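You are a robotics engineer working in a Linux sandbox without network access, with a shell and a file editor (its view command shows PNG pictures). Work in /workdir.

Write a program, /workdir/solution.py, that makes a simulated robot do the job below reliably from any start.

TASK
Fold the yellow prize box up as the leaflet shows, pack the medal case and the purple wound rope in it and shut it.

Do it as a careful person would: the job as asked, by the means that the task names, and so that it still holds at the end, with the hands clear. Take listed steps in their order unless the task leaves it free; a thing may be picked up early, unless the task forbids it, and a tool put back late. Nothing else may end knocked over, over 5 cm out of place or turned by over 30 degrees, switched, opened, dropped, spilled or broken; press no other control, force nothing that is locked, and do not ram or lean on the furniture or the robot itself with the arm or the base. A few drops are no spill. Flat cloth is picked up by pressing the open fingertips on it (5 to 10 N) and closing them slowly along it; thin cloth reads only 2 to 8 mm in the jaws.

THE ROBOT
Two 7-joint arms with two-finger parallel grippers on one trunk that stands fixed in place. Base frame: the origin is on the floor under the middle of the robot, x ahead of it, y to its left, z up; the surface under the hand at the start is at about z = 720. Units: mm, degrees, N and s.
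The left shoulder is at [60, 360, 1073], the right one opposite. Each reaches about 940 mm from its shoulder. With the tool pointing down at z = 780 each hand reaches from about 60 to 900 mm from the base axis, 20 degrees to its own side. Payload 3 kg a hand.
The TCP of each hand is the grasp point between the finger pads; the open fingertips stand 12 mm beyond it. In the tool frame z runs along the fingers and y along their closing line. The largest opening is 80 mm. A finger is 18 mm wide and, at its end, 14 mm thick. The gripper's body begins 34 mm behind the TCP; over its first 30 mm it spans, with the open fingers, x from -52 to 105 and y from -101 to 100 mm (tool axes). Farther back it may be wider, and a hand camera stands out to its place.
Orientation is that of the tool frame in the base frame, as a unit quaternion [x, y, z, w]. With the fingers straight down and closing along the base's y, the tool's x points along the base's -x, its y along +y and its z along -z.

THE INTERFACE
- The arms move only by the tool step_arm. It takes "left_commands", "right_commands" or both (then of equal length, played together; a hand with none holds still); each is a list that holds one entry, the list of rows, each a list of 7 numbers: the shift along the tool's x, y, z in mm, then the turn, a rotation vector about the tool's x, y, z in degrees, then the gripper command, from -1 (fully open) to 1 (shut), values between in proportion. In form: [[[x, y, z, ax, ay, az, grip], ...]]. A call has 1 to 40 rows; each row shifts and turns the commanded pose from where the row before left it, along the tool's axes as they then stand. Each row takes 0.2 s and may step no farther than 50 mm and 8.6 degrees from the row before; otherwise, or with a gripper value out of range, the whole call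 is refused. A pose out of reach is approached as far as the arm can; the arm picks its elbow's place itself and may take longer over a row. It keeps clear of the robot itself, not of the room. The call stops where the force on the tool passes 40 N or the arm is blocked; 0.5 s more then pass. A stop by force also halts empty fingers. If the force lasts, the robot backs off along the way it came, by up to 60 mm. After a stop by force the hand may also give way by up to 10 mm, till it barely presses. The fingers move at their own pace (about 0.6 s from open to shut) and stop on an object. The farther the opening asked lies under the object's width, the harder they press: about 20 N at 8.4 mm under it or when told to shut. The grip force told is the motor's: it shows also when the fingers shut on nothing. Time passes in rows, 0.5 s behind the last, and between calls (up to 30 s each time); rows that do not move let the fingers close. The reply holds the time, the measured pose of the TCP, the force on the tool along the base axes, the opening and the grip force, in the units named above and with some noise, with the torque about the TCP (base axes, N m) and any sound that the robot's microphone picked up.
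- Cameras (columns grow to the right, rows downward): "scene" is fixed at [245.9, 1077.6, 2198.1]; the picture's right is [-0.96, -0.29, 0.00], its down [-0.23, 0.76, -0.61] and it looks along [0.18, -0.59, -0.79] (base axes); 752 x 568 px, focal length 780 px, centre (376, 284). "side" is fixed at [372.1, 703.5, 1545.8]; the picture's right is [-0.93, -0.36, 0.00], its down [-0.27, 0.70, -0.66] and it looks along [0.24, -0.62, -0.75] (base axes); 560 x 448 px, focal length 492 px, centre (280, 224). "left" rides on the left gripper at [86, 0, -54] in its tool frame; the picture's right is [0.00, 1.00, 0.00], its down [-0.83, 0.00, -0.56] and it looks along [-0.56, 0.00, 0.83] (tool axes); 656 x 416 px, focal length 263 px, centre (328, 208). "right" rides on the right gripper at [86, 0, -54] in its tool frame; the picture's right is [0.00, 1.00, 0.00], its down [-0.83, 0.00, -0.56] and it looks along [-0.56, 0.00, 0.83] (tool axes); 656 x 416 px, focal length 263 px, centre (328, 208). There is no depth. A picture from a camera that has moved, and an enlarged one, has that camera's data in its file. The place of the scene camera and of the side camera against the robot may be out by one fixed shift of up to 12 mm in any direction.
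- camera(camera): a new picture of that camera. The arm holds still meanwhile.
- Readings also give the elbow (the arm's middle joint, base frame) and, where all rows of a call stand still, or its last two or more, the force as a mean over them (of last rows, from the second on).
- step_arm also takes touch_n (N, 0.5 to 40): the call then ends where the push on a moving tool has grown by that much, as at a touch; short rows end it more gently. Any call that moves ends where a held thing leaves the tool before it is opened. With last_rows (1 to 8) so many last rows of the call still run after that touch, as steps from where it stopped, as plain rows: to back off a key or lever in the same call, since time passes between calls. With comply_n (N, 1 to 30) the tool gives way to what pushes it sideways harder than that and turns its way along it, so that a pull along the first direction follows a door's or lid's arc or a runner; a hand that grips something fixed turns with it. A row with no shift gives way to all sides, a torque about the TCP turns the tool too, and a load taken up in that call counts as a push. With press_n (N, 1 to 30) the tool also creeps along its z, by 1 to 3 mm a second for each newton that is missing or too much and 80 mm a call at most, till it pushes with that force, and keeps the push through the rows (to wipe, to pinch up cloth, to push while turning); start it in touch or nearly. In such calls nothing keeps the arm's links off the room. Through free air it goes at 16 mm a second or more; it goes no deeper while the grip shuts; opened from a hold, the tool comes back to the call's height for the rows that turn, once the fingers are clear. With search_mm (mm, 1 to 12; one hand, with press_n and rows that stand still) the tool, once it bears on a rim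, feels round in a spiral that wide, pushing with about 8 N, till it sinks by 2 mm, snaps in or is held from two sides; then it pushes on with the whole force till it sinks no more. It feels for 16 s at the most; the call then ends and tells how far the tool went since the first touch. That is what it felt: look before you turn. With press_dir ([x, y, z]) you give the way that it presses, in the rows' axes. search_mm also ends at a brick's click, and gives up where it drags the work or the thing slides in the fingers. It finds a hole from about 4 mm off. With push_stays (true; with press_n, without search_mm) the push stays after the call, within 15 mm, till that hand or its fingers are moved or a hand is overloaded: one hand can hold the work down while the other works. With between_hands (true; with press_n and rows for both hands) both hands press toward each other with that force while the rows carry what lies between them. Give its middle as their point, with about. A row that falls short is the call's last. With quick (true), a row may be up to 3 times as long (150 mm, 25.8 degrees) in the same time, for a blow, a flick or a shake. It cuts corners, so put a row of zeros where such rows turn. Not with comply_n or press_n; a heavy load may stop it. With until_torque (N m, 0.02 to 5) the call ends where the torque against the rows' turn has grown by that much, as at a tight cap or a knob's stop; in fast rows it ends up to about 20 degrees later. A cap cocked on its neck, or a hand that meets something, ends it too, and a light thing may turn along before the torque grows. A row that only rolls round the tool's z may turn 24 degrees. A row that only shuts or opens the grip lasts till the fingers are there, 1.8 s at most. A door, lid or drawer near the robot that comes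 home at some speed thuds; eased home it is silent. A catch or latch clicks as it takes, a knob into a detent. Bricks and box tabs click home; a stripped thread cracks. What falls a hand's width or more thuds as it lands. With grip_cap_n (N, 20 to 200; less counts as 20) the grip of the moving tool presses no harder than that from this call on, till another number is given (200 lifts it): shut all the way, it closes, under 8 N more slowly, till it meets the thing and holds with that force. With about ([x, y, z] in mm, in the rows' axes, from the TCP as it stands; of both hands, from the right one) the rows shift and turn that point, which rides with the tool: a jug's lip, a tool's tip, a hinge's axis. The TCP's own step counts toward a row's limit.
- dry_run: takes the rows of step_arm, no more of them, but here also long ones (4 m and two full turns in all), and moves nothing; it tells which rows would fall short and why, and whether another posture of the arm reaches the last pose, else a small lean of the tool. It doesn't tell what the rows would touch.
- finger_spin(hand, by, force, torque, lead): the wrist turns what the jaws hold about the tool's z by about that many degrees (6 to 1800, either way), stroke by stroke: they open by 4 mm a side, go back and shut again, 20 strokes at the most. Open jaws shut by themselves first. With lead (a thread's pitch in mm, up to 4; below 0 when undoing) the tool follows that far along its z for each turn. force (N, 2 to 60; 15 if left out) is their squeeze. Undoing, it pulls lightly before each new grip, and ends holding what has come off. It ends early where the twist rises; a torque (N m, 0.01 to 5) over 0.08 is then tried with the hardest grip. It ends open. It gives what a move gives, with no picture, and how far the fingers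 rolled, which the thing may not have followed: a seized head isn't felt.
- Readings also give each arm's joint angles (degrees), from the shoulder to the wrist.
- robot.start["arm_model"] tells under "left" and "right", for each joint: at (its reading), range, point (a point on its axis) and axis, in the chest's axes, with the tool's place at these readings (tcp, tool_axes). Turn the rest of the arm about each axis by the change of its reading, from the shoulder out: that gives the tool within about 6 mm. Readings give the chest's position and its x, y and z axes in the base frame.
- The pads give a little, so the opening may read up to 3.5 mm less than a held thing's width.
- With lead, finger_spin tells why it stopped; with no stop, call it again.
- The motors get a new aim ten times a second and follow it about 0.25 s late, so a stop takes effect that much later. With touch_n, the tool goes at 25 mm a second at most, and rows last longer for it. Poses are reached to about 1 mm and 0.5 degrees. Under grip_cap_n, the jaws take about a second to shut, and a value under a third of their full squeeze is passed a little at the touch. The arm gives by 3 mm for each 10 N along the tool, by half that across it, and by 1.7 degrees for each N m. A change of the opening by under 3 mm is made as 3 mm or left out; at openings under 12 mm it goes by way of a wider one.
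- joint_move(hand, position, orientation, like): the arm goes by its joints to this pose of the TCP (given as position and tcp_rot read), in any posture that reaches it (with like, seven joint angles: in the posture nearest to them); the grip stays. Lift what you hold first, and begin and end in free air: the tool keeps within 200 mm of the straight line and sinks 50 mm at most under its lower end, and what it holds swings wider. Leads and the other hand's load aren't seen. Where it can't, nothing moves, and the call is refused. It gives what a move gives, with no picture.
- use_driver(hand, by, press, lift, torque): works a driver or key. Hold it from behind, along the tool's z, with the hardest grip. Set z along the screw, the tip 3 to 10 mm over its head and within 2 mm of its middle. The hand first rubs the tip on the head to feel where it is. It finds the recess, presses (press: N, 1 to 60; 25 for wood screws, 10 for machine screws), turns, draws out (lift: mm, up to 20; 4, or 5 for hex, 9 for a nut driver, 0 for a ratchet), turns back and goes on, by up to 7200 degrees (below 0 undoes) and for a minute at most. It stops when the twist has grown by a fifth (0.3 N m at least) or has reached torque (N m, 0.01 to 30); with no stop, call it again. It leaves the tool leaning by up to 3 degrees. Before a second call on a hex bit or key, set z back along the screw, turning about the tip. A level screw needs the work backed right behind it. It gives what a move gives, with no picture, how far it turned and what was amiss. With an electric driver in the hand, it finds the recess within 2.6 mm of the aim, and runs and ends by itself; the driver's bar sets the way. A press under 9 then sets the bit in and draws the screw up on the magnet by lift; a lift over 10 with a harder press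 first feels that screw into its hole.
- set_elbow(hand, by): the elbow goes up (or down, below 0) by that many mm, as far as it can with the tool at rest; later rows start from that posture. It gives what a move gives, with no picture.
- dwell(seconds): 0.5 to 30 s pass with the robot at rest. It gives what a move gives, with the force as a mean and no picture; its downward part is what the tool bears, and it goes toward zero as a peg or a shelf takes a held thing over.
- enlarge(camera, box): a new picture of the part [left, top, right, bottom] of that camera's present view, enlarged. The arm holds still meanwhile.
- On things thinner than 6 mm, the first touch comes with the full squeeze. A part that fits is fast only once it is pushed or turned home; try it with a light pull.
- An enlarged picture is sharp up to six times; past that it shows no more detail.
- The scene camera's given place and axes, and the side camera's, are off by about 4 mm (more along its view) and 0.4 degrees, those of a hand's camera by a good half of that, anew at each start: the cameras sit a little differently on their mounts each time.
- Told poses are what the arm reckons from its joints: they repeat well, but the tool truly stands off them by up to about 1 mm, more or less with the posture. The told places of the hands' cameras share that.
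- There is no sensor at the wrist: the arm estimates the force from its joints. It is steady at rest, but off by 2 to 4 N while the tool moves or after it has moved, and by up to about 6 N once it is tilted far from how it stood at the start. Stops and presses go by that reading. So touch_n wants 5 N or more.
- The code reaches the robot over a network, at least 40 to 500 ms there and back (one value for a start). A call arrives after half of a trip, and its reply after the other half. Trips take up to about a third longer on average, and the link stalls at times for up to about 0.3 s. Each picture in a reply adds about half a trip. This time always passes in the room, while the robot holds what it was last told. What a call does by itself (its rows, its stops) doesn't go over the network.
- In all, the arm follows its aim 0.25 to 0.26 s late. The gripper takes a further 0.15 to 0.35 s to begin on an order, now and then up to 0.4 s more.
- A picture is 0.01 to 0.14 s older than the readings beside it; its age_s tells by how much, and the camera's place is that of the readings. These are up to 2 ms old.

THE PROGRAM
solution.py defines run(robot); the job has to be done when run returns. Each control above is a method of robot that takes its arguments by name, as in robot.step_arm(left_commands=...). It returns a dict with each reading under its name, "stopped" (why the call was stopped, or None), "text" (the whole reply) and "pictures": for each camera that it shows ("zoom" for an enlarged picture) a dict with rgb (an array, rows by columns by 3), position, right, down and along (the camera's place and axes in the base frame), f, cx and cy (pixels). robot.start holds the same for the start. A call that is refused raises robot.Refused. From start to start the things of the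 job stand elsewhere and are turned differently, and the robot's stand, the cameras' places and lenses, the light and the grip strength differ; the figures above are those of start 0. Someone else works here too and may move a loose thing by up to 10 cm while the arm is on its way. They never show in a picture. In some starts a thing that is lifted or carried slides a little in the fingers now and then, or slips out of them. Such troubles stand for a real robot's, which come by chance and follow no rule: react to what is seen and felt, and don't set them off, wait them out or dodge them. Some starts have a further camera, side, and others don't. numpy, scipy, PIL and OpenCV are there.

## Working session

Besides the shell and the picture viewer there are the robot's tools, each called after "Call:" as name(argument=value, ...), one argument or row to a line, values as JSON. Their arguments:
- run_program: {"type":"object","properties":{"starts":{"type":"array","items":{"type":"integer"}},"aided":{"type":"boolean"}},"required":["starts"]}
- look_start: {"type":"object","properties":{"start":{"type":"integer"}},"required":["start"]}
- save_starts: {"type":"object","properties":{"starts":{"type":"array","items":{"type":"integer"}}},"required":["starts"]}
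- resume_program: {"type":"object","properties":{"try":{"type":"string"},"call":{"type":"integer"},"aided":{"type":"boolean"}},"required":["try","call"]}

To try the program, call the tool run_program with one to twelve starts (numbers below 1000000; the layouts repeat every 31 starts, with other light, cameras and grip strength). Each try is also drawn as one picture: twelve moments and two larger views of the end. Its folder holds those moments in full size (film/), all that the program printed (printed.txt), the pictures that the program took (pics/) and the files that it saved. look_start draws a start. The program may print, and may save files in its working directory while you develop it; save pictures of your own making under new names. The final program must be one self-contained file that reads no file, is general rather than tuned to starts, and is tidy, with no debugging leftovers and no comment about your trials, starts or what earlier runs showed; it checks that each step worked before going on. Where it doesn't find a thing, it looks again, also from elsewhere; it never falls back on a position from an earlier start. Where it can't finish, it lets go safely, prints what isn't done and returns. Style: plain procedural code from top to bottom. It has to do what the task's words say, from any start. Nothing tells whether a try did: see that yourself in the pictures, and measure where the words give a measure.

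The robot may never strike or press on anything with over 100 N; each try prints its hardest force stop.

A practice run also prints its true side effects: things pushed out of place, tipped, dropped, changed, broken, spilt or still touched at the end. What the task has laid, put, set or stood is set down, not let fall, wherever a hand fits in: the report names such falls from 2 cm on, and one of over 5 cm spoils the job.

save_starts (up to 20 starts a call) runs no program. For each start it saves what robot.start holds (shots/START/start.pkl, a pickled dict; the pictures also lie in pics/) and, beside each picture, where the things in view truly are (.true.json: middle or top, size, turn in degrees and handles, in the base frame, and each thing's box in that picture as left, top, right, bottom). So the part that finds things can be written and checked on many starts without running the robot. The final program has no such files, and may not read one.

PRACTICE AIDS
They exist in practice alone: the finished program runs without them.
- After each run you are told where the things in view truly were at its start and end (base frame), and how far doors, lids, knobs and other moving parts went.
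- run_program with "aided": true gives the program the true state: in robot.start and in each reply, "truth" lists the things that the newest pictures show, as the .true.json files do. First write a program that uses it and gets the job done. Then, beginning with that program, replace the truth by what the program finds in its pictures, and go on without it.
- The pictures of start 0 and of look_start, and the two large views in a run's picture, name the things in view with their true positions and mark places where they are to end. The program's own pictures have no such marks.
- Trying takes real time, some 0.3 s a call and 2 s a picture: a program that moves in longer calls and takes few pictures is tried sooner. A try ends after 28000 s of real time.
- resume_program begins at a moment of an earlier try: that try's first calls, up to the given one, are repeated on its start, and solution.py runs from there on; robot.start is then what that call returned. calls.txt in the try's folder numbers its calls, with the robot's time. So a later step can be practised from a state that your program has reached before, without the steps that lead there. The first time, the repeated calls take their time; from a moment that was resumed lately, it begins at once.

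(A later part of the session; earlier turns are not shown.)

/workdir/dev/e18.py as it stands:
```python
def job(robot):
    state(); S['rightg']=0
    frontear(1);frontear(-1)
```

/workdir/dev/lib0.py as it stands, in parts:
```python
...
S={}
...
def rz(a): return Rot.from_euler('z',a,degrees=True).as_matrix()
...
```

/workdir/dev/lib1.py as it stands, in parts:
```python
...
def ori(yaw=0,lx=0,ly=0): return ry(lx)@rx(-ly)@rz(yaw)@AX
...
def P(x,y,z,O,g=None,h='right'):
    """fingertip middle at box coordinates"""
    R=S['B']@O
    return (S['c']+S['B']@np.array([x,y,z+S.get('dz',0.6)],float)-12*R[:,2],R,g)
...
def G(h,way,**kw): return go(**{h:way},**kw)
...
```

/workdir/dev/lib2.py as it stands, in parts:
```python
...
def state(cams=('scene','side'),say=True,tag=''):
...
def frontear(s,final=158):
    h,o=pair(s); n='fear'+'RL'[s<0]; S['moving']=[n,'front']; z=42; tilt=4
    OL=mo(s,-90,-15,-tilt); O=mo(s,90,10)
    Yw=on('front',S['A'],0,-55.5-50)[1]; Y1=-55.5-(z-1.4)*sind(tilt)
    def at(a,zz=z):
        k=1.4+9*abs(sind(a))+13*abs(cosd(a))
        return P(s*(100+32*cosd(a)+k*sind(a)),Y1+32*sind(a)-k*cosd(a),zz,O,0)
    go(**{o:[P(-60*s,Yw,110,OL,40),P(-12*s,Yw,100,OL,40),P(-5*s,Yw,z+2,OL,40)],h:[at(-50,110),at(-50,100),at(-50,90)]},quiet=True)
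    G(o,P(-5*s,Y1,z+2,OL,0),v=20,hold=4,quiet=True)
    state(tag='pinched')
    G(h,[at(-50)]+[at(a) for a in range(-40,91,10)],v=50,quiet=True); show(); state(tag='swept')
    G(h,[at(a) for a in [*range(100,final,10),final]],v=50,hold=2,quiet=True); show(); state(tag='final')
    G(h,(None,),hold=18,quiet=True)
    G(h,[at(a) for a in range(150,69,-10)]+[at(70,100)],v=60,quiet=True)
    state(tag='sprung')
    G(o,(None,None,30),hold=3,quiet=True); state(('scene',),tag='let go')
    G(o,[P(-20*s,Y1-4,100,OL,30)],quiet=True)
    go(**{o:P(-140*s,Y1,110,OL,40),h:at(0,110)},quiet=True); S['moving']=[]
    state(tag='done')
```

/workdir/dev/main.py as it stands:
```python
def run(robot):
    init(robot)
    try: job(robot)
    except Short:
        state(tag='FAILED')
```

Call:
resume_program(
  try="runs/048_start18",
  call=92,
  aided=true,
)

```text
start 18: the program ran to its end; ended at 171 s after 12 calls; force stops 0; side effects: none; picture: runs/050_start18/film.png
truly, at the start (base frame, mm): yellow prize box middle [506.0, 49.0, 721.0], turned -82.0 degrees; medal case middle [592.0, -296.0, 728.0], turned 169.0 degrees; yellow prize box inside top [510.0, 50.0, 723.0], turned -82.0 degrees; purple wound rope middle [644.0, 465.0, 736.0], turned -83.0 degrees; yellow prize box right inner wall middle [534.0, -159.0, 721.0], turned to 0.0 degrees (shut 90.0, open 0.0); yellow prize box right wall top middle [529.0, -123.0, 721.0], turned to 0.0 degrees (shut 90.0, open 0.0); yellow prize box right outer wall middle [524.0, -86.0, 721.0], turned to -0.0 degrees (shut 90.0, open 0.0); yellow prize box right front ear middle [436.0, -86.0, 721.0], turned to -0.0 degrees (shut 90.0, open 0.0); yellow prize box right back ear middle [609.0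, -63.0, 721.0], turned to 0.0 degrees (shut 90.0, open 0.0); yellow prize box left inner wall middle [479.0, 258.0, 721.0], turned to 0.0 degrees (shut 90.0, open 0.0); yellow prize box left wall top middle [484.0, 222.0, 721.0], turned to 0.0 degrees (shut 90.0, open 0.0); yellow prize box right lid wing middle [696.0, -43.0, 721.0], turned to 0.0 degrees (shut 90.0, open 0.0); yellow prize box left back ear middle [577.0, 184.0, 721.0], turned to 0.0 degrees (shut 90.0, open 0.0); yellow prize box left outer wall middle [488.0, 185.0, 721.0], turned to -0.0 degrees (shut 90.0, open 0.0); yellow prize box front wall middle [418.0, 38.0, 721.0], turned to 0.0 degrees (shut 90.0, open 0.0); yellow prize box left lid wing middle [666.0, 188.0, 721.0], turned to 0.0 degrees (shut 90.0, open 0.0)
truly, at the end (base frame, mm): yellow prize box middle [438.0, 19.0, 722.0], turned -90.0 degrees; medal case middle [592.0, -296.0, 728.0], turned 169.0 degrees; yellow prize box inside top [442.0, 19.0, 723.0], turned -90.0 degrees; purple wound rope middle [644.0, 465.0, 736.0], turned -83.0 degrees; yellow prize box front wall middle [381.0, 19.0, 755.0], turned to 87.6 degrees (shut 90.0, open 0.0); yellow prize box right front ear middle [373.0, -104.0, 753.0], turned to -15.8 degrees (shut 90.0, open 0.0); yellow prize box right outer wall middle [437.0, -118.0, 722.0], turned to 0.0 degrees (shut 90.0, open 0.0); yellow prize box left front ear middle [375.0, 143.0, 753.0], turned to -15.8 degrees (shut 90.0, open 0.0); yellow prize box back wall middle [527.0, 18.0, 722.0], turned to 0.1 degrees (shut 90.0, open 0.0); yellow prize box right wall top middle [437.0, -155.0, 722.0], turned to 0.2 degrees (shut 90.0, open 0.0); yellow prize box right back ear middle [525.0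, -106.0, 722.0], turned to 0.3 degrees (shut 90.0, open 0.0); yellow prize box left inner wall middle [439.0, 229.0, 722.0], turned to 0.0 degrees (shut 90.0, open 0.0); yellow prize box left outer wall middle [439.0, 156.0, 722.0], turned to 0.0 degrees (shut 90.0, open 0.0); yellow prize box left wall top middle [439.0, 193.0, 722.0], turned to 0.3 degrees (shut 90.0, open 0.0); yellow prize box right inner wall middle [436.0, -191.0, 722.0], turned to -0.1 degrees (shut 90.0, open 0.0); yellow prize box left back ear middle [526.0, 143.0, 722.0], turned to 0.7 degrees (shut 90.0, open 0.0)
truly, parts that move: yellow prize box right inner wall turns from 90 (shut) to 0 (open) degrees: 0 at the start, -0.1 to 0 on the way, -0.1 at the end; yellow prize box right wall top turns from 90 (shut) to 0 (open) degrees: 0 at the start, 0 to 0.2 on the way, 0.2 at the end; yellow prize box right outer wall turns from 90 (shut) to 0 (open) degrees: -0 at the start, -0 to 0.3 on the way, 0 at the end; yellow prize box right front ear turns from 90 (shut) to 0 (open) degrees: -0 at the start, -15.8 to -0 on the way, -15.8 at the end; yellow prize box right back ear turns from 90 (shut) to 0 (open) degrees: 0 at the start, 0 to 0.3 on the way, 0.3 at the end; yellow prize box left inner wall turns from 90 (shut) to 0 (open) degrees: 0 at the start, 0 to 0 on the way, 0 at the end; yellow prize box left wall top turns from 90 (shut) to 0 (open) degrees: 0 at the start, 0 to 0.3 on the way, 0.3 at the end; yellow prize box right lid wing turns from 90 (shut) to 0 (open) degrees: 0 at the start, 0 to 0 on the way, 0 at the end
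 [] t=158 box [438.2  20.7] -90.0 tilt 0 bearL=1 fearL=-16 fearR=-16 front=89
first 30 moved [-9.2 -0.7] 85.4 w 29.4
then 50 moved [-8.   0.1] 83.9 w 49.4
then 80 moved [-0. -0.] 83.9 w 79.6
 [again] t=168 box [437.9  19. ] -90.4 tilt 0 bearL=1 fearL=-16 fearR=-16 front=90
again 30 moved [-0.1 -0. ] 87.6 w 29.6
```

```bash
cd /workdir; cat > dev/e19.py <<'E'
def job(robot):
    S['check']=0;state(); S['rightg']=0; h='right'; O=ori(90)
    def rel(g):
        c=S['c'].copy(); G(h,(None,None,g),hold=4,quiet=True); state(('scene',),say=False)
        return round(float(np.linalg.norm(S['c']-c)),1)
    print([rel(g) for g in(30,36,42,48,54,60)])
    k=0
    for X,lift,move,kw in((30,1.5,1,{}),(30,1.5,1,{}),(30,0,1,{}),(30,1.5,0,{}),(60,1.5,1,{}),(60,1.5,1,{}),(5,1.5,1,{}),(-40,1.5,1,{}),(30,1.5,1,dict(grip_cap_n=20)),(30,1.5,1,dict(grip_cap_n=20))):
        Yw=-55.5; k+=1
        G(h,P(X,Yw,45,O,50),quiet=True,v=40)
        G(h,P(X,Yw,45,O,0),hold=6,quiet=True,**kw)
        w=S['r']['right_gripper_width'];f=S['r']['right_grasp_force']
        p,R=S[h]; c=S['c']; da=(40 if k%2 else -40)*move; d=np.array([15 if k%2 else -15,0,0])*move
        G(h,[(c+d*t+rz(da*t)@(p-c)+[0,0,lift],rz(da*t)@R) for t in np.linspace(0,1,7)],v=90,w=35,quiet=True)
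        state(('scene',),say=False)
        a=rel(30); s=[a]
        if a>3: s+=[rel(g) for g in (50,80)]
        print(X,lift,move,kw,w,f,s,S['A']['front'])
E
./m dev/e19.py
```

```text
(no output)
```

Call:
resume_program(
  try="runs/048_start18",
  call=92,
  aided=true,
)

```text
start 18: the program ran to its end; ended at 270 s after 78 calls; force stops 0; side effects: none; picture: runs/051_start18/film.png
truly, at the start (base frame, mm): yellow prize box middle [506.0, 49.0, 721.0], turned -82.0 degrees; medal case middle [592.0, -296.0, 728.0], turned 169.0 degrees; yellow prize box inside top [510.0, 50.0, 723.0], turned -82.0 degrees; purple wound rope middle [644.0, 465.0, 736.0], turned -83.0 degrees; yellow prize box right inner wall middle [534.0, -159.0, 721.0], turned to 0.0 degrees (shut 90.0, open 0.0); yellow prize box right wall top middle [529.0, -123.0, 721.0], turned to 0.0 degrees (shut 90.0, open 0.0); yellow prize box right outer wall middle [524.0, -86.0, 721.0], turned to -0.0 degrees (shut 90.0, open 0.0); yellow prize box right front ear middle [436.0, -86.0, 721.0], turned to -0.0 degrees (shut 90.0, open 0.0); yellow prize box right back ear middle [609.0, -63.0, 721.0], turned to 0.0 degrees (shut 90.0, open 0.0); yellow prize box left inner wall middle [479.0, 258.0, 721.0], turned to 0.0 degrees (shut 90.0, open 0.0); yellow prize box left wall top middle [484.0, 222.0, 721.0], turned to 0.0 degrees (shut 90.0, open 0.0); yellow prize box right lid wing middle [696.0, -43.0, 721.0], turned to 0.0 degrees (shut 90.0, open 0.0); yellow prize box left back ear middle [577.0, 184.0, 721.0], turned to 0.0 degrees (shut 90.0, open 0.0); yellow prize box left outer wall middle [488.0, 185.0, 721.0], turned to -0.0 degrees (shut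 90.0, open 0.0); yellow prize box front wall middle [418.0, 38.0, 721.0], turned to 0.0 degrees (shut 90.0, open 0.0); yellow prize box left lid wing middle [666.0, 188.0, 721.0], turned to 0.0 degrees (shut 90.0, open 0.0)
truly, at the end (base frame, mm): yellow prize box middle [453.0, 15.0, 722.0], turned -51.0 degrees; medal case middle [592.0, -296.0, 728.0], turned 169.0 degrees; yellow prize box inside top [456.0, 17.0, 723.0], turned -51.0 degrees; purple wound rope middle [644.0, 465.0, 736.0], turned -83.0 degrees; yellow prize box front wall middle [409.0, -21.0, 755.0], turned to 87.6 degrees (shut 90.0, open 0.0); yellow prize box right front ear middle [481.0, -122.0, 753.0], turned to -15.7 degrees (shut 90.0, open 0.0); yellow prize box right outer wall middle [539.0, -92.0, 722.0], turned to 0.1 degrees (shut 90.0, open 0.0); yellow prize box left front ear middle [326.0, 72.0, 753.0], turned to -15.8 degrees (shut 90.0, open 0.0); yellow prize box back wall middle [523.0, 70.0, 722.0], turned to -0.0 degrees (shut 90.0, open 0.0); yellow prize box right wall top middle [562.0, -121.0, 722.0], turned to 0.2 degrees (shut 90.0, open 0.0); yellow prize box right back ear middle [599.0, -28.0, 722.0], turned to 0.3 degrees (shut 90.0, open 0.0); yellow prize box left outer wall middle [368.0, 122.0, 722.0], turned to 0.1 degrees (shut 90.0, open 0.0); yellow prize box right inner wall middle [584.0, -149.0, 722.0], turned to -0.1 degrees (shut 90.0, open 0.0); yellow prize box left lid wing middle [518.0, 216.0, 722.0], turned to 0.3 degrees (shut 90.0, open 0.0); yellow prize box left back ear middle [444.0, 167.0, 722.0], turned to 0.6 degrees (shut 90.0, open 0.0); yellow prize box left wall top middle [345.0, 151.0, 722.0], turned to 0.3 degrees (shut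 90.0, open 0.0)
truly, parts that move: yellow prize box right inner wall turns from 90 (shut) to 0 (open) degrees: 0 at the start, -0.1 to 0 on the way, -0.1 at the end; yellow prize box right wall top turns from 90 (shut) to 0 (open) degrees: 0 at the start, 0 to 0.2 on the way, 0.2 at the end; yellow prize box right outer wall turns from 90 (shut) to 0 (open) degrees: -0 at the start, -0 to 0.3 on the way, 0.1 at the end; yellow prize box right front ear turns from 90 (shut) to 0 (open) degrees: -0 at the start, -15.8 to -0 on the way, -15.7 at the end; yellow prize box right back ear turns from 90 (shut) to 0 (open) degrees: 0 at the start, 0 to 0.3 on the way, 0.3 at the end; yellow prize box left inner wall turns from 90 (shut) to 0 (open) degrees: 0 at the start, 0 to 0 on the way, -0 at the end; yellow prize box left wall top turns from 90 (shut) to 0 (open) degrees: 0 at the start, 0 to 0.3 on the way, 0.3 at the end; yellow prize box right lid wing turns from 90 (shut) to 0 (open) degrees: 0 at the start, 0 to 0 on the way, 0 at the end
 [] t=158 box [438.2  20.7] -90.0 tilt 0 bearL=1 fearL=-16 fearR=-16 front=89
[10.1, 1.4, 2.1, 0.0, 0.0, 0.0]
30 1.5 1 {} 2.6 44.6 [0.3] 87.6
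30 1.5 1 {} 2.6 45.6 [13.5, 0.0, 0.0] 87.6
30 0 1 {} 2.6 44.6 [0.2] 87.6
30 1.5 0 {} 2.6 44.9 [0.0] 87.6
60 1.5 1 {} 2.6 44.9 [0.7] 87.6
60 1.5 1 {} 2.6 45.2 [0.1] 87.6
5 1.5 1 {} 2.6 44.2 [0.7] 87.6
-40 1.5 1 {} 2.6 44.8 [0.2] 87.6
30 1.5 1 {'grip_cap_n': 20} 2.6 18.8 [0.3] 87.6
30 1.5 1 {'grip_cap_n': 20} 2.9 19.1 [0.1] 87.6
```

```bash
cd /workdir; sed -i "s/G(o,P(-5\*s,Y1,z+2,OL,0),v=20,hold=4,quiet=True)/G(o,P(-5*s,Y1,z+2,OL,0),v=20,hold=6,quiet=True,grip_cap_n=25)/" dev/lib2.py; ./m dev/e18.py
```

```text
(no output)
```

Call:
resume_program(
  try="runs/048_start18",
  call=151,
  aided=true,
)

```text
start 18: the program ran to its end; ended at 341 s after 42 calls; force stops 0; side effects: none; picture: runs/052_start18/film.png
truly, at the start (base frame, mm): yellow prize box middle [506.0, 49.0, 721.0], turned -82.0 degrees; medal case middle [592.0, -296.0, 728.0], turned 169.0 degrees; yellow prize box inside top [510.0, 50.0, 723.0], turned -82.0 degrees; purple wound rope middle [644.0, 465.0, 736.0], turned -83.0 degrees; yellow prize box right inner wall middle [534.0, -159.0, 721.0], turned to 0.0 degrees (shut 90.0, open 0.0); yellow prize box right wall top middle [529.0, -123.0, 721.0], turned to 0.0 degrees (shut 90.0, open 0.0); yellow prize box right outer wall middle [524.0, -86.0, 721.0], turned to -0.0 degrees (shut 90.0, open 0.0); yellow prize box right front ear middle [436.0, -86.0, 721.0], turned to -0.0 degrees (shut 90.0, open 0.0); yellow prize box right back ear middle [609.0, -63.0, 721.0], turned to 0.0 degrees (shut 90.0, open 0.0); yellow prize box left inner wall middle [479.0, 258.0, 721.0], turned to 0.0 degrees (shut 90.0, open 0.0); yellow prize box left wall top middle [484.0, 222.0, 721.0], turned to 0.0 degrees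 (shut 90.0, open 0.0); yellow prize box right lid wing middle [696.0, -43.0, 721.0], turned to 0.0 degrees (shut 90.0, open 0.0); yellow prize box left back ear middle [577.0, 184.0, 721.0], turned to 0.0 degrees (shut 90.0, open 0.0); yellow prize box left outer wall middle [488.0, 185.0, 721.0], turned to -0.0 degrees (shut 90.0, open 0.0); yellow prize box front wall middle [418.0, 38.0, 721.0], turned to 0.0 degrees (shut 90.0, open 0.0); yellow prize box left lid wing middle [666.0, 188.0, 721.0], turned to 0.0 degrees (shut 90.0, open 0.0)
truly, at the end (base frame, mm): yellow prize box middle [564.0, 46.0, 722.0], turned -64.0 degrees; medal case middle [592.0, -296.0, 728.0], turned 169.0 degrees; yellow prize box inside top [567.0, 48.0, 723.0], turned -64.0 degrees; purple wound rope middle [644.0, 465.0, 736.0], turned -83.0 degrees; yellow prize box right front ear middle [563.0, -93.0, 753.0], turned to -11.6 degrees (shut 90.0, open 0.0); yellow prize box left front ear middle [490.0, 120.0, 755.0], turned to 91.8 degrees (shut 90.0, open 0.0); yellow prize box right outer wall middle [625.0, -76.0, 722.0], turned to 0.2 degrees (shut 90.0, open 0.0); yellow prize box right wall top middle [641.0, -109.0, 722.0], turned to -0.1 degrees (shut 90.0, open 0.0); yellow prize box left outer wall middle [503.0, 169.0, 722.0], turned to 0.2 degrees (shut 90.0, open 0.0); yellow prize box left wall top middle [486.0, 202.0, 722.0], turned to -0.1 degrees (shut 90.0, open 0.0); yellow prize box right inner wall middle [657.0, -142.0, 722.0], turned to -0.2 degrees (shut 90.0, open 0.0); yellow prize box left inner wall middle [470.0, 234.0, 722.0], turned to -0.2 degrees (shut 90.0, open 0.0); yellow prize box front wall middle [512.0, 21.0, 755.0], turned to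 86.1 degrees (shut 90.0, open 0.0); yellow prize box right back ear middle [686.0, -3.0, 746.0], turned to 93.2 degrees (shut 90.0, open 0.0); yellow prize box left back ear middle [598.0, 174.0, 746.0], turned to 93.4 degrees (shut 90.0, open 0.0); yellow prize box back wall middle [644.0, 86.0, 721.0], turned to 0.1 degrees (shut 90.0, open 0.0)
truly, parts that move: yellow prize box right inner wall turns from 90 (shut) to 0 (open) degrees: 0 at the start, -0.4 to 0 on the way, -0.2 at the end; yellow prize box right wall top turns from 90 (shut) to 0 (open) degrees: 0 at the start, -0.2 to 0.2 on the way, -0.1 at the end; yellow prize box right outer wall turns from 90 (shut) to 0 (open) degrees: -0 at the start, -0 to 0.3 on the way, 0.2 at the end; yellow prize box right front ear turns from 90 (shut) to 0 (open) degrees: -0 at the start, -15.8 to -0 on the way, -11.6 at the end; yellow prize box right back ear turns from 90 (shut) to 0 (open) degrees: 0 at the start, 0 to 158.2 on the way, 93.2 at the end; yellow prize box left inner wall turns from 90 (shut) to 0 (open) degrees: 0 at the start, -0.3 to 0 on the way, -0.2 at the end; yellow prize box left wall top turns from 90 (shut) to 0 (open) degrees: 0 at the start, -0.2 to 0.3 on the way, -0.1 at the end; yellow prize box right lid wing turns from 90 (shut) to 0 (open) degrees: 0 at the start, 0 to 0.2 on the way, 0.2 at the end
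 [] t=277 box [438.8  19.1] -89.2 tilt 0 bearL=94 bearR=93 fearL=-16
 [pinched] t=286 box [457.4  17.8] -89.8 tilt 0 bearL=94 bearR=93 fearL=-16 fearR=-16 front=88
t=291.2 L [ -5.7 -76.8  44.2] e=[0.  0.2 0.2] a=0.2 F=[-0.2 -0.3 -1.5] w=0.0 | R [110.5 -25.9  41.8] e=[ 0.1  0.5 -0.2] a=0.2 F=[-0.4 -0.8  0.3] w=0.0 | 
 [swept] t=291 box [491.4  25.5] -80.9 tilt 0 bearL=93 bearR=93 fearL=-16 fearR=-11 front=90
t=295.2 L [ -15.4 -109.7   44.2] e=[-0.   0.2  0.2] a=0.2 F=[-0.4 -0.1 -1.6] w=0.0 | R [ 77.2 -29.5  41.6] e=[ 0.6  1.2 -0.4] a=0.2 F=[ 0.5 -0.6 -0.1] w=0.0 | 
 [final] t=295 box [525.7  39.9] -71.0 tilt 0 bearL=93 bearR=93 fearL=-16 fearR=-12 front=88
 [sprung] t=305 box [562.7  47.6] -62.5 tilt 0 bearL=93 bearR=93 fearL=-16 fearR=-12 front=88
 [let go] t=307 box [562.7  47.6] -62.5 tilt 0 bearL=93 bearR=93 fearL=-16 fearR=-12 front=88
 [done] t=311 box [562.7  47.6] -62.5 tilt 0 bearL=93 bearR=93 fearL=-16 fearR=-12 front=88
 [pinched] t=318 box [563.6  47. ] -63.3 tilt 0 bearL=93 bearR=93 fearL=-16 fearR=-12 front=86
t=323.0 L [-110.2  -26.2   41.3] e=[ 0.2  0.2 -0.7] a=0.3 F=[-2.7  1.3 -1.3] w=0.0 | R [  6.1 -58.5  44. ] e=[1.2 0.3 0. ] a=0.1 F=[ 0.1  1.1 -0.6] w=2.9 | 
 [swept] t=323 box [563.8  46.1] -63.9 tilt 0 bearL=93 bearR=93 fearL=89 fearR=-12 front=86
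  HANDS 4 block block 6 of 7
t=326.0 L [-76.5 -30.5  41.9] e=[ 0.1  0.2 -0.1] a=0.3 F=[-2.1  1.6 -0.2] w=0.0 | R [  5.7 -58.3  44.1] e=[1.1 0.2 0.1] a=0.1 F=[-0.2 -0.6 -0.1] w=2.9 | 
 [final] t=326 box [563.6  46.3] -63.5 tilt 0 bearL=93 bearR=93 fearL=158 fearR=-12 front=86
  HANDS 4 block block 0 of 1
 [sprung] t=334 box [563.7  46.3] -63.5 tilt 0 bearL=93 bearR=93 fearL=92 fearR=-12 front=86
 [let go] t=337 box [563.7  46.3] -63.5 tilt 0 bearL=93 bearR=93 fearL=92 fearR=-12 front=86
 [done] t=340 box [563.7  46.3] -63.5 tilt 0 bearL=93 bearR=93 fearL=92 fearR=-12 front=86
```

```bash
cd /workdir; ls; ls dev; cat m; wc -l dev/lib*.py dev/model.py dev/chk.py dev/main.py; cat dev/lib0.py
```

```text
__pycache__
dev
dump.py
geo.py
handshape.py
m
mk.sh
mo.py
mont.py
p1.py
pics
plan.py
rect.py
runs
shots
solution.py
start0
tfit.py
top.py
chk.py
e1.py
e10.py
e11.py
e12.py
e13.py
e14.py
e15.py
e16.py
e17.py
e18.py
e19.py
e2.py
e3.py
e4.py
e5.py
e6.py
e7.py
e8.py
e9.py
lib0.py
lib1.py
lib2.py
main.py
model.py
cat dev/lib0.py dev/lib1.py dev/model.py dev/chk.py dev/lib2.py dev/main.py "$@" > solution.py; python3 -m py_compile solution.py
  110 dev/lib0.py
   51 dev/lib1.py
  308 dev/lib2.py
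   29 dev/model.py
   72 dev/chk.py
    5 dev/main.py
  575 total
import numpy as np, time
from scipy.spatial.transform import Rotation as Rot, Slerp
np.set_printoptions(precision=1,suppress=True,linewidth=200)
HANDS=('left','right')
S={}
def init(robot):
    S['robot']=robot; S['r']=robot.start; S['truth']={}
    for h in HANDS:
        sync(h); S[h+'g']=robot.start[h+'_gripper_width']
        if S[h+'g']<1.5: S[h+'g']=0
        if S[h+'g']>79: S[h+'g']=80
    note(robot.start)
def note(r):
    t=r.get('truth')
    if t:
        if isinstance(t,dict): t=t.get('things',t)
        for x in t: S['truth'][x['name'].replace('yellow prize box ','')]=x
def sync(h):
    S[h]=meas(h)
def meas(h):
    r=S['r']; return np.array(r[h+'_position'],float),Rot.from_quat(r[h+'_tcp_rot']).as_matrix()
def rz(a): return Rot.from_euler('z',a,degrees=True).as_matrix()
def rx(a): return Rot.from_euler('x',a,degrees=True).as_matrix()
def ry(a): return Rot.from_euler('y',a,degrees=True).as_matrix()
DOWN=np.diag([-1.,1,-1])
def ang(A,B): return np.degrees(Rot.from_matrix(A.T@B).magnitude())
def split(h,R):
    z=R[:,2]; ax=np.cross([0,0,-1.],z); n=np.linalg.norm(ax)
    sw=ax/n*np.arctan2(n,-z[2]) if n>1e-9 else np.zeros(3)
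    T=Rot.from_rotvec(-sw).as_matrix()@R@DOWN
    mid=65 if h=='right' else -65
    return np.array([*np.degrees(sw[:2]),(np.degrees(np.arctan2(T[1,0],T[0,0]))-mid+180)%360-180+mid])
def join(v): return Rot.from_rotvec([v[0],v[1],0],degrees=True).as_matrix()@rz(v[2])@DOWN
class Short(Exception): pass
def go(left=None,right=None,v=120,w=35,hold=0,quiet=False,**kw):
    """each: list of (p,R,opening) waypoints, same length for both hands"""
    way={h:x for h,x in (('left',left),('right',right)) if x is not None}
    way={h:(x if isinstance(x,list) else [x]) for h,x in way.items()}
    n=max(len(x) for x in way.values())
    cur={h:(S[h][0],S[h][1],S[h+'g']) for h in way}
    seq={h:[] for h in way}
    for i in range(n):
        nx={}
        for h,x in way.items():
            t=x[min(i,len(x)-1)]
            nx[h]=tuple(cur[h][k] if (k>=len(t) or t[k] is None) else t[k] for k in range(3))
        vv=min([x[min(i,len(x)-1)][3] for x in way.values() if len(x[min(i,len(x)-1)])>3] or [v])
        m=max(max(np.linalg.norm(nx[h][0]-cur[h][0])/(vv*.2),np.linalg.norm(split(h,cur[h][1])-split(h,nx[h][1]))/(w*.2)) for h in way)
        m=max(1,int(np.ceil(m-1e-6)))
        for h in way:
            a,b=split(h,cur[h][1]),split(h,nx[h][1])
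            for k in range(1,m+1):
                seq[h].append((cur[h][0]+(nx[h][0]-cur[h][0])*k/m,join(a+(b-a)*k/m),nx[h][2]))
        cur=nx
    if S.get('check',1): check(seq)
    for h in way: seq[h]+= [seq[h][-1]]*hold
    N=len(next(iter(seq.values())))
    for a in range(0,N,40):
        args={}
        for h in way:
            p,R=S[h]; rows=[]
            for q,Q,g in seq[h][a:a+40]:
                rows.append([*map(float,R.T@(q-p)),*map(float,Rot.from_matrix(R.T@Q).as_rotvec(degrees=True)),float(np.clip(1-g/40,-1,1))])
                p,R=q,Q
            S[h]=(p,R);S[h+'g']=g
            args[h+'_commands']=[rows]
        r=S['robot'].step_arm(**args,**kw); S['r']=r; note(r)
        if not quiet: show(way)
        if r['stopped'] or kw.get('press_n'):
            for h in (HANDS if r['stopped'] else way): sync(h)
            if r['stopped']: break
    if r['stopped'] and not kw.get('touch_n'):
        print('STOP',r['stopped'][:60])
        if not S.get('lax'): raise Short
    for h in way:
        p,R=meas(h)
        if np.linalg.norm(p-S[h][0])>14 or ang(R,S[h][1])>5:
            show(way); print(r['text']); raise Short
    return r
def show(hs=HANDS):
    r=S['r']; s=f"t={r['time_s']:.1f} "
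    for h in hs:
        p,R=meas(h)
        s+=f"{h[0].upper()} {tip(h) if 'B' in S else p} e={S.get('B',np.eye(3)).T@(p-S[h][0])} a={ang(R,S[h][1]):.1f} F={S.get('B',np.eye(3)).T@r[h+'_force']} w={r[h+'_gripper_width']} | "
    print(s)
def look(c='scene'):
    r=S['robot'].camera(camera=c); note(r); return r
def boxframe():
    b=S['truth']['yellow prize box']
    c=np.array(b['centre'],float); c[2]=720
    return c,rz(b['yaw'])
def angles(c='scene'):
    S['truth']={k:v for k,v in S['truth'].items() if 'now' not in v}
    r=look(c)
    b=S['truth']['yellow prize box']
    print('  box',b['centre'],b['yaw'],b['tilt'],{k:v['now'] for k,v in sorted(S['truth'].items()) if 'now' in v and abs(v['now'])>0.5})
def proj(pic,P):
    d=np.asarray(P,float)-pic['position']; z=d@pic['along']
    return np.stack([pic['cx']+pic['f']*(d@pic['right'])/z,pic['cy']+pic['f']*(d@pic['down'])/z],-1)
def zoom(c,P,mm):
    pic=S['robot'].start['pictures'].get(c) if c in('scene','side') else None
    if pic is None: pic=S.setdefault('cam'+c,None) if c in('scene','side') else None
    if pic is None:
        pic=look(c)['pictures'][c]; S['cam'+c]=pic
    u,v=proj(pic,P); s=pic['f']*mm/np.linalg.norm(P-pic['position'])
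    H,Wd=pic['rgb'].shape[:2]
    b=[int(max(0,u-s*1.3)),int(max(0,v-s)),int(min(Wd,u+s*1.3)),int(min(H,v+s))]
    try:
        r=S['robot'].enlarge(camera=c,box=b); note(r); return r
    except Exception as e: print('zoom failed',e)
```

```bash
cd /workdir; cat dev/lib1.py dev/model.py dev/chk.py dev/main.py
```

```text
AX=np.array([[0,-1,0],[-1,0,0],[0,0,-1.]])
def sind(a): return np.sin(np.radians(a))
def cosd(a): return np.cos(np.radians(a))
def ori(yaw=0,lx=0,ly=0): return ry(lx)@rx(-ly)@rz(yaw)@AX
def frame():
    S['c'],S['B']=boxframe()
def P(x,y,z,O,g=None,h='right'):
    """fingertip middle at box coordinates"""
    R=S['B']@O
    return (S['c']+S['B']@np.array([x,y,z+S.get('dz',0.6)],float)-12*R[:,2],R,g)
def tip(h):
    p,R=meas(h); return S['B'].T@(p+12*R[:,2]-S['c'])-[0,0,S.get('dz',0.6)]
def G(h,way,**kw): return go(**{h:way},**kw)
def up(h,dz=60,**kw): G(h,(S[h][0]+[0,0,dz],),**kw)
def hold_down(h,x,y,O,g=80,f=15,z=90):
    G(h,[P(x,y,z,O,g),P(x,y,14,O,g)],quiet=True)
    G(h,P(x,y,-5,O,g),touch_n=6,quiet=True)
    G(h,(None,),press_n=f,push_stays=True,hold=6,press_dir=list(map(float,S[h][1].T@[0,0,-1.])))
def ang_all(cams=('scene','side')):
    S['truth']={k:v for k,v in S['truth'].items() if 'now' not in v}
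    for c in cams: look(c)
    b=S['truth']['yellow prize box']
    print('  box',b['centre'],b['yaw'],b['tilt'],{''.join(w[0] for w in k.split())+('2' if k=='left lid wing' or k=='right lid wing' else ''):v['now'] for k,v in sorted(S['truth'].items()) if 'now' in v and abs(v['now'])>0.5})
def slide_to(h,x,y,yaw):
    frame(); O=ori(0)
    hold_down(h,0,20,O,f=8)
    a=S['truth']['yellow prize box']['yaw']; c=S['c']; p,R=S[h]
    da=(yaw-a+180)%360-180
    way=[(c+(np.array([x,y,720])-c)*t+rz(da*t)@(p-c),rz(da*t)@R) for t in np.linspace(0,1,5)[1:]]
    G(h,way,v=60,w=20,press_n=8)
    up(h,80)
def lift(h,hinge,u,L,O,top=50,pre=1.5,z=70):
    hinge=np.array(hinge,float);u=np.array(u,float)
    at=lambda r,zz:P(*(hinge+u*r),zz,O,0)
    G(h,[at(L+24,z),at(L+24,10)],quiet=True)
    G(h,at(L+24,-5),touch_n=5,quiet=True)
    z0=tip(h)[2]+0.1
    G(h,at(L+24,z0),quiet=True)
    G(h,at(L+8,z0),touch_n=5,v=10,quiet=True)
    r0=(tip(h)[:2]-hinge)@u; print('edge',r0-L,z0)
    G(h,[at(r0-L+(L-pre)*cosd(a),z0+(L-pre)*sind(a)) for a in (0,3,6,10,15,20,25,30,35,40,45,50,55,60) if a<=top],v=30,hold=10)
    G(h,at(L+24,L*sind(top)),quiet=True)
def fold(h,hinge,u,L,O,a0,a1,hold=25,back=70):
    hinge=np.array(hinge,float);u=np.array(u,float)
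    at=lambda r,zz:P(*(hinge+u*r),zz,O,0)
    def arc(a):
        if a<=90: return at((L-1)*cosd(a)+1.4*sind(a)+14.3,max(1.5,1.4+L*sind(a)-10))
        return at((L-10)*cosd(a)+1.4*sind(a)+14.3,1.4+(L-10)*sind(a)-1.4*cosd(a))
    G(h,[at(L+24,max(1.5,1.4+L*sind(a0)-10))]+[arc(a) for a in np.arange(a0,a1+1,5)],v=60,hold=hold)
    ang_all(('scene',))
    G(h,[arc(a) for a in np.arange(a1,back-1,-5)]+[at(L+10,L)],v=80,quiet=True)
def _panels():
    P={'base':(None,(0,0),(0,1),[(-103.2,-55.5),(103.2,-55.5),(103.2,55.5),(-103.2,55.5)]),
       'front':('base',(0,-55.5),(0,-1),[(-100,-55.5),(-100,-122.3),(100,-122.3),(100,-55.5)]),
       'back':('base',(0,55.5),(0,1),[(-100,55.5),(100,55.5),(100,122.5),(-100,122.5)]),
       'lid':('back',(0,122.5),(0,1),[(-92,122.5),(92,122.5),(92,230.2),(-92,230.2)]),
       'tuck':('lid',(0,230.2),(0,1),[(-86.5,230.2),(86.5,230.2),(86.5,271),(81,285),(66.5,291),(-66.5,291),(-81,285),(-86.5,271)])}
    for s,n in((1,'R'),(-1,'L')):
        m=lambda pts,t=1:[(s*x,t*y) for x,y in pts]
        ear=[(100,59),(145,59),(150,64),(150,106),(126,119),(100,120)]
        P['fear'+n]=('front',(s*100,0),(s,0),m(ear,-1))
        P['bear'+n]=('back',(s*100,0),(s,0),m(ear))
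        P['outer'+n]=('base',(s*103.2,0),(s,0),m([(103.2,-55.5),(113,-57),(170.3,-57),(170.3,57),(113,57),(103.2,55.5)]))
        P['top'+n]=('outer'+n,(s*170.3,0),(s,0),m([(170.3,-53),(177.1,-53),(177.1,53),(170.3,53)]))
        P['inner'+n]=('top'+n,(s*177.1,0),(s,0),m([(177.1,-53),(240.5,-50),(240.5,50),(177.1,53)]))
        P['wing'+n]=('lid',(s*92,0),(s,0),m([(92,125),(100,125.5),(110,128.5),(126,139),(140,155),(149,170),(149,203),(92,222)]))
    return P
PANELS=_panels()
TN={'front wall':'front','back wall':'back','lid':'lid','tuck flap':'tuck'}
for _s,_n in(('right','R'),('left','L')):
    for _a,_b in(('front ear','fear'),('back ear','bear'),('outer wall','outer'),('wall top','top'),('inner wall','inner'),('lid wing','wing')): TN[_s+' '+_a]=_b+_n
def place(name,A):
    """rotation and shift that take a panel's flat points to the folded ones (box frame)"""
    par,h,u,_=PANELS[name]
    if par is None: return np.eye(3),np.zeros(3)
    R0,t0=place(par,A)
    h=np.array([*h,1.4]); R=Rot.from_rotvec(np.radians(A.get(name,0))*np.array([u[1],-u[0],0.])).as_matrix()
    return R0@R,R0@(h-R@h)+t0
def on(name,A,x,y,z=1.4):
    R,t=place(name,A); return R@np.array([x,y,z],float)+t
import cv2
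def samples(poly,s=3.):
    poly=np.array(poly,float);lo,hi=poly.min(0),poly.max(0)
    g=np.array([(x,y) for x in np.arange(lo[0],hi[0],s*2) for y in np.arange(lo[1],hi[1],s*2)])
    g=[p for p in g if cv2.pointPolygonTest(poly.astype('f4'),(float(p[0]),float(p[1])),False)>0]
    for a,b in zip(poly,np.roll(poly,-1,0)):
        n=int(np.linalg.norm(b-a)/s)+1; g+=[a+(b-a)*i/n for i in range(n)]
    return np.c_[np.array(g),np.full(len(g),1.4)]
SAM={n:samples(p[3]) for n,p in PANELS.items()}
def cloud(A,names=None):
    out=[];lab=[]
    for n in names or PANELS:
        R,t=place(n,A); out.append(SAM[n]@R.T+t); lab+=[n]*len(SAM[n])
    return np.vstack(out),np.array(lab)
from scipy.spatial import ConvexHull
def box(xs,ys,zs): return np.array([(x,y,z) for x in xs for y in ys for z in zs],float)
def cyl(r,z0,z1): return np.array([(r*cosd(a),r*sind(a),z) for a in range(0,360,30) for z in(z0,z1)])
_c={}
def parts(g):
    if g in _c: return _c[g]
    Pp={}
    for s,n in((1,'+'),(-1,'-')):
        y=lambda *v:[s*(g/2+a) for a in v]
        Pp['pad'+n]=np.vstack([box((-9,9),y(0,14.5),(-5,9)),box((-6,6),y(0,14.5),(12,))])
        Pp['fing'+n]=np.vstack([box((-9,9),y(8,15),(-5,)),box((-10.5,10.5),y(18,26),(-22,))])
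        Pp['carr'+n]=box((-10.5,10.5),y(9,26),(-22,-36))
    Pp['body']=np.vstack([box((-17,17),(-92,92),(-34,)),box((-21,21),(-102,102),(-44,)),box((-24,24),(-102,102),(-65,)),box((-29,29),(-96,96),(-100,)),box((-29,29),(-85,85),(-111,))])
    Pp['block']=box((-53,-30),(-17,17),(-45,-82))
    Pp['cam']=np.array([(x,y,z) for x,z in((96,-46),(111,-68),(91,-82),(76,-60)) for y in(-21,21)],float)
    Pp['brack']=np.array([(x,y,z) for x,z in((84,-68),(91,-82),(28,-95),(28,-86)) for y in(-12,12)],float)
    Pp['link7']=cyl(45,-111,-165)
    Pp['pilot']=box((-38,38),(-92,92),(-115,-150))
    Pp['link6']=cyl(50,-165,-270)
    _c[g]={k:(v,ConvexHull(v).equations) for k,v in Pp.items()}
    return _c[g]

_hp={}
def hpts(g):
    if g not in _hp:
        out=[]
        for k,(v,e) in parts(g).items():
            for s in ConvexHull(v).simplices:
                for w in [(a,b,4-a-b) for a in range(5) for b in range(5-a)]: out.append(np.array(w)/4@v[s])
        _hp[g]=np.unique(np.round(out,1),axis=0)
    return _hp[g]
def gap(pose,pts,skip=()):
    p,R,g=pose; q=(pts-p)@R; best=(99,'',0)
    idx=np.nonzero(np.linalg.norm(q-[0,0,-110],axis=1)<220)[0]
    if not len(idx): return best
    for k,(v,e) in parts(round(g/4)*4).items():
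        if k.rstrip('+-') in skip: continue
        d=(q[idx]@e[:,:3].T+e[:,3]).max(1); i=d.argmin()
        if d[i]<best[0]: best=(d[i],k,idx[i])
    return best
def handgap(a,b):
    x=gap(a,hpts(round(b[2]/4)*4)@b[1].T+b[0]); y=gap(b,hpts(round(a[2]/4)*4)@a[1].T+a[0])
    return min(x[0],y[0]),x[1],y[1]
def check(seq):
    N=len(next(iter(seq.values()))); worst=(99,); wc=(99,)
    if 'A' in S:
        pts,lab=cloud(S['A'],[n for n in PANELS if n not in S.get('moving',())]); pts=pts@S['B'].T+S['c']
    for i in sorted({*range(0,N,2),N-1}):
        cur={h:seq[h][i] if h in seq else (*S[h],S[h+'g']) for h in HANDS}
        d=handgap(cur['left'],cur['right'])
        if d[0]<worst[0]: worst=(*d,i)
        if 'A' in S:
            for h in seq:
                c=gap(cur[h],pts,('pad','fing'))
                if c[0]<wc[0]: wc=(c[0],h,c[1],lab[c[2]],i)
    if worst[0]<6: print(f'  HANDS {worst[0]:.0f}',*worst[1:],'of',N)
    if wc[0]<4: print(f'  CARD {wc[0]-1.4:.0f}',*wc[1:],'of',N)
    if worst[0]<-3: raise Short
def run(robot):
    init(robot)
    try: job(robot)
    except Short:
        state(tag='FAILED')
```

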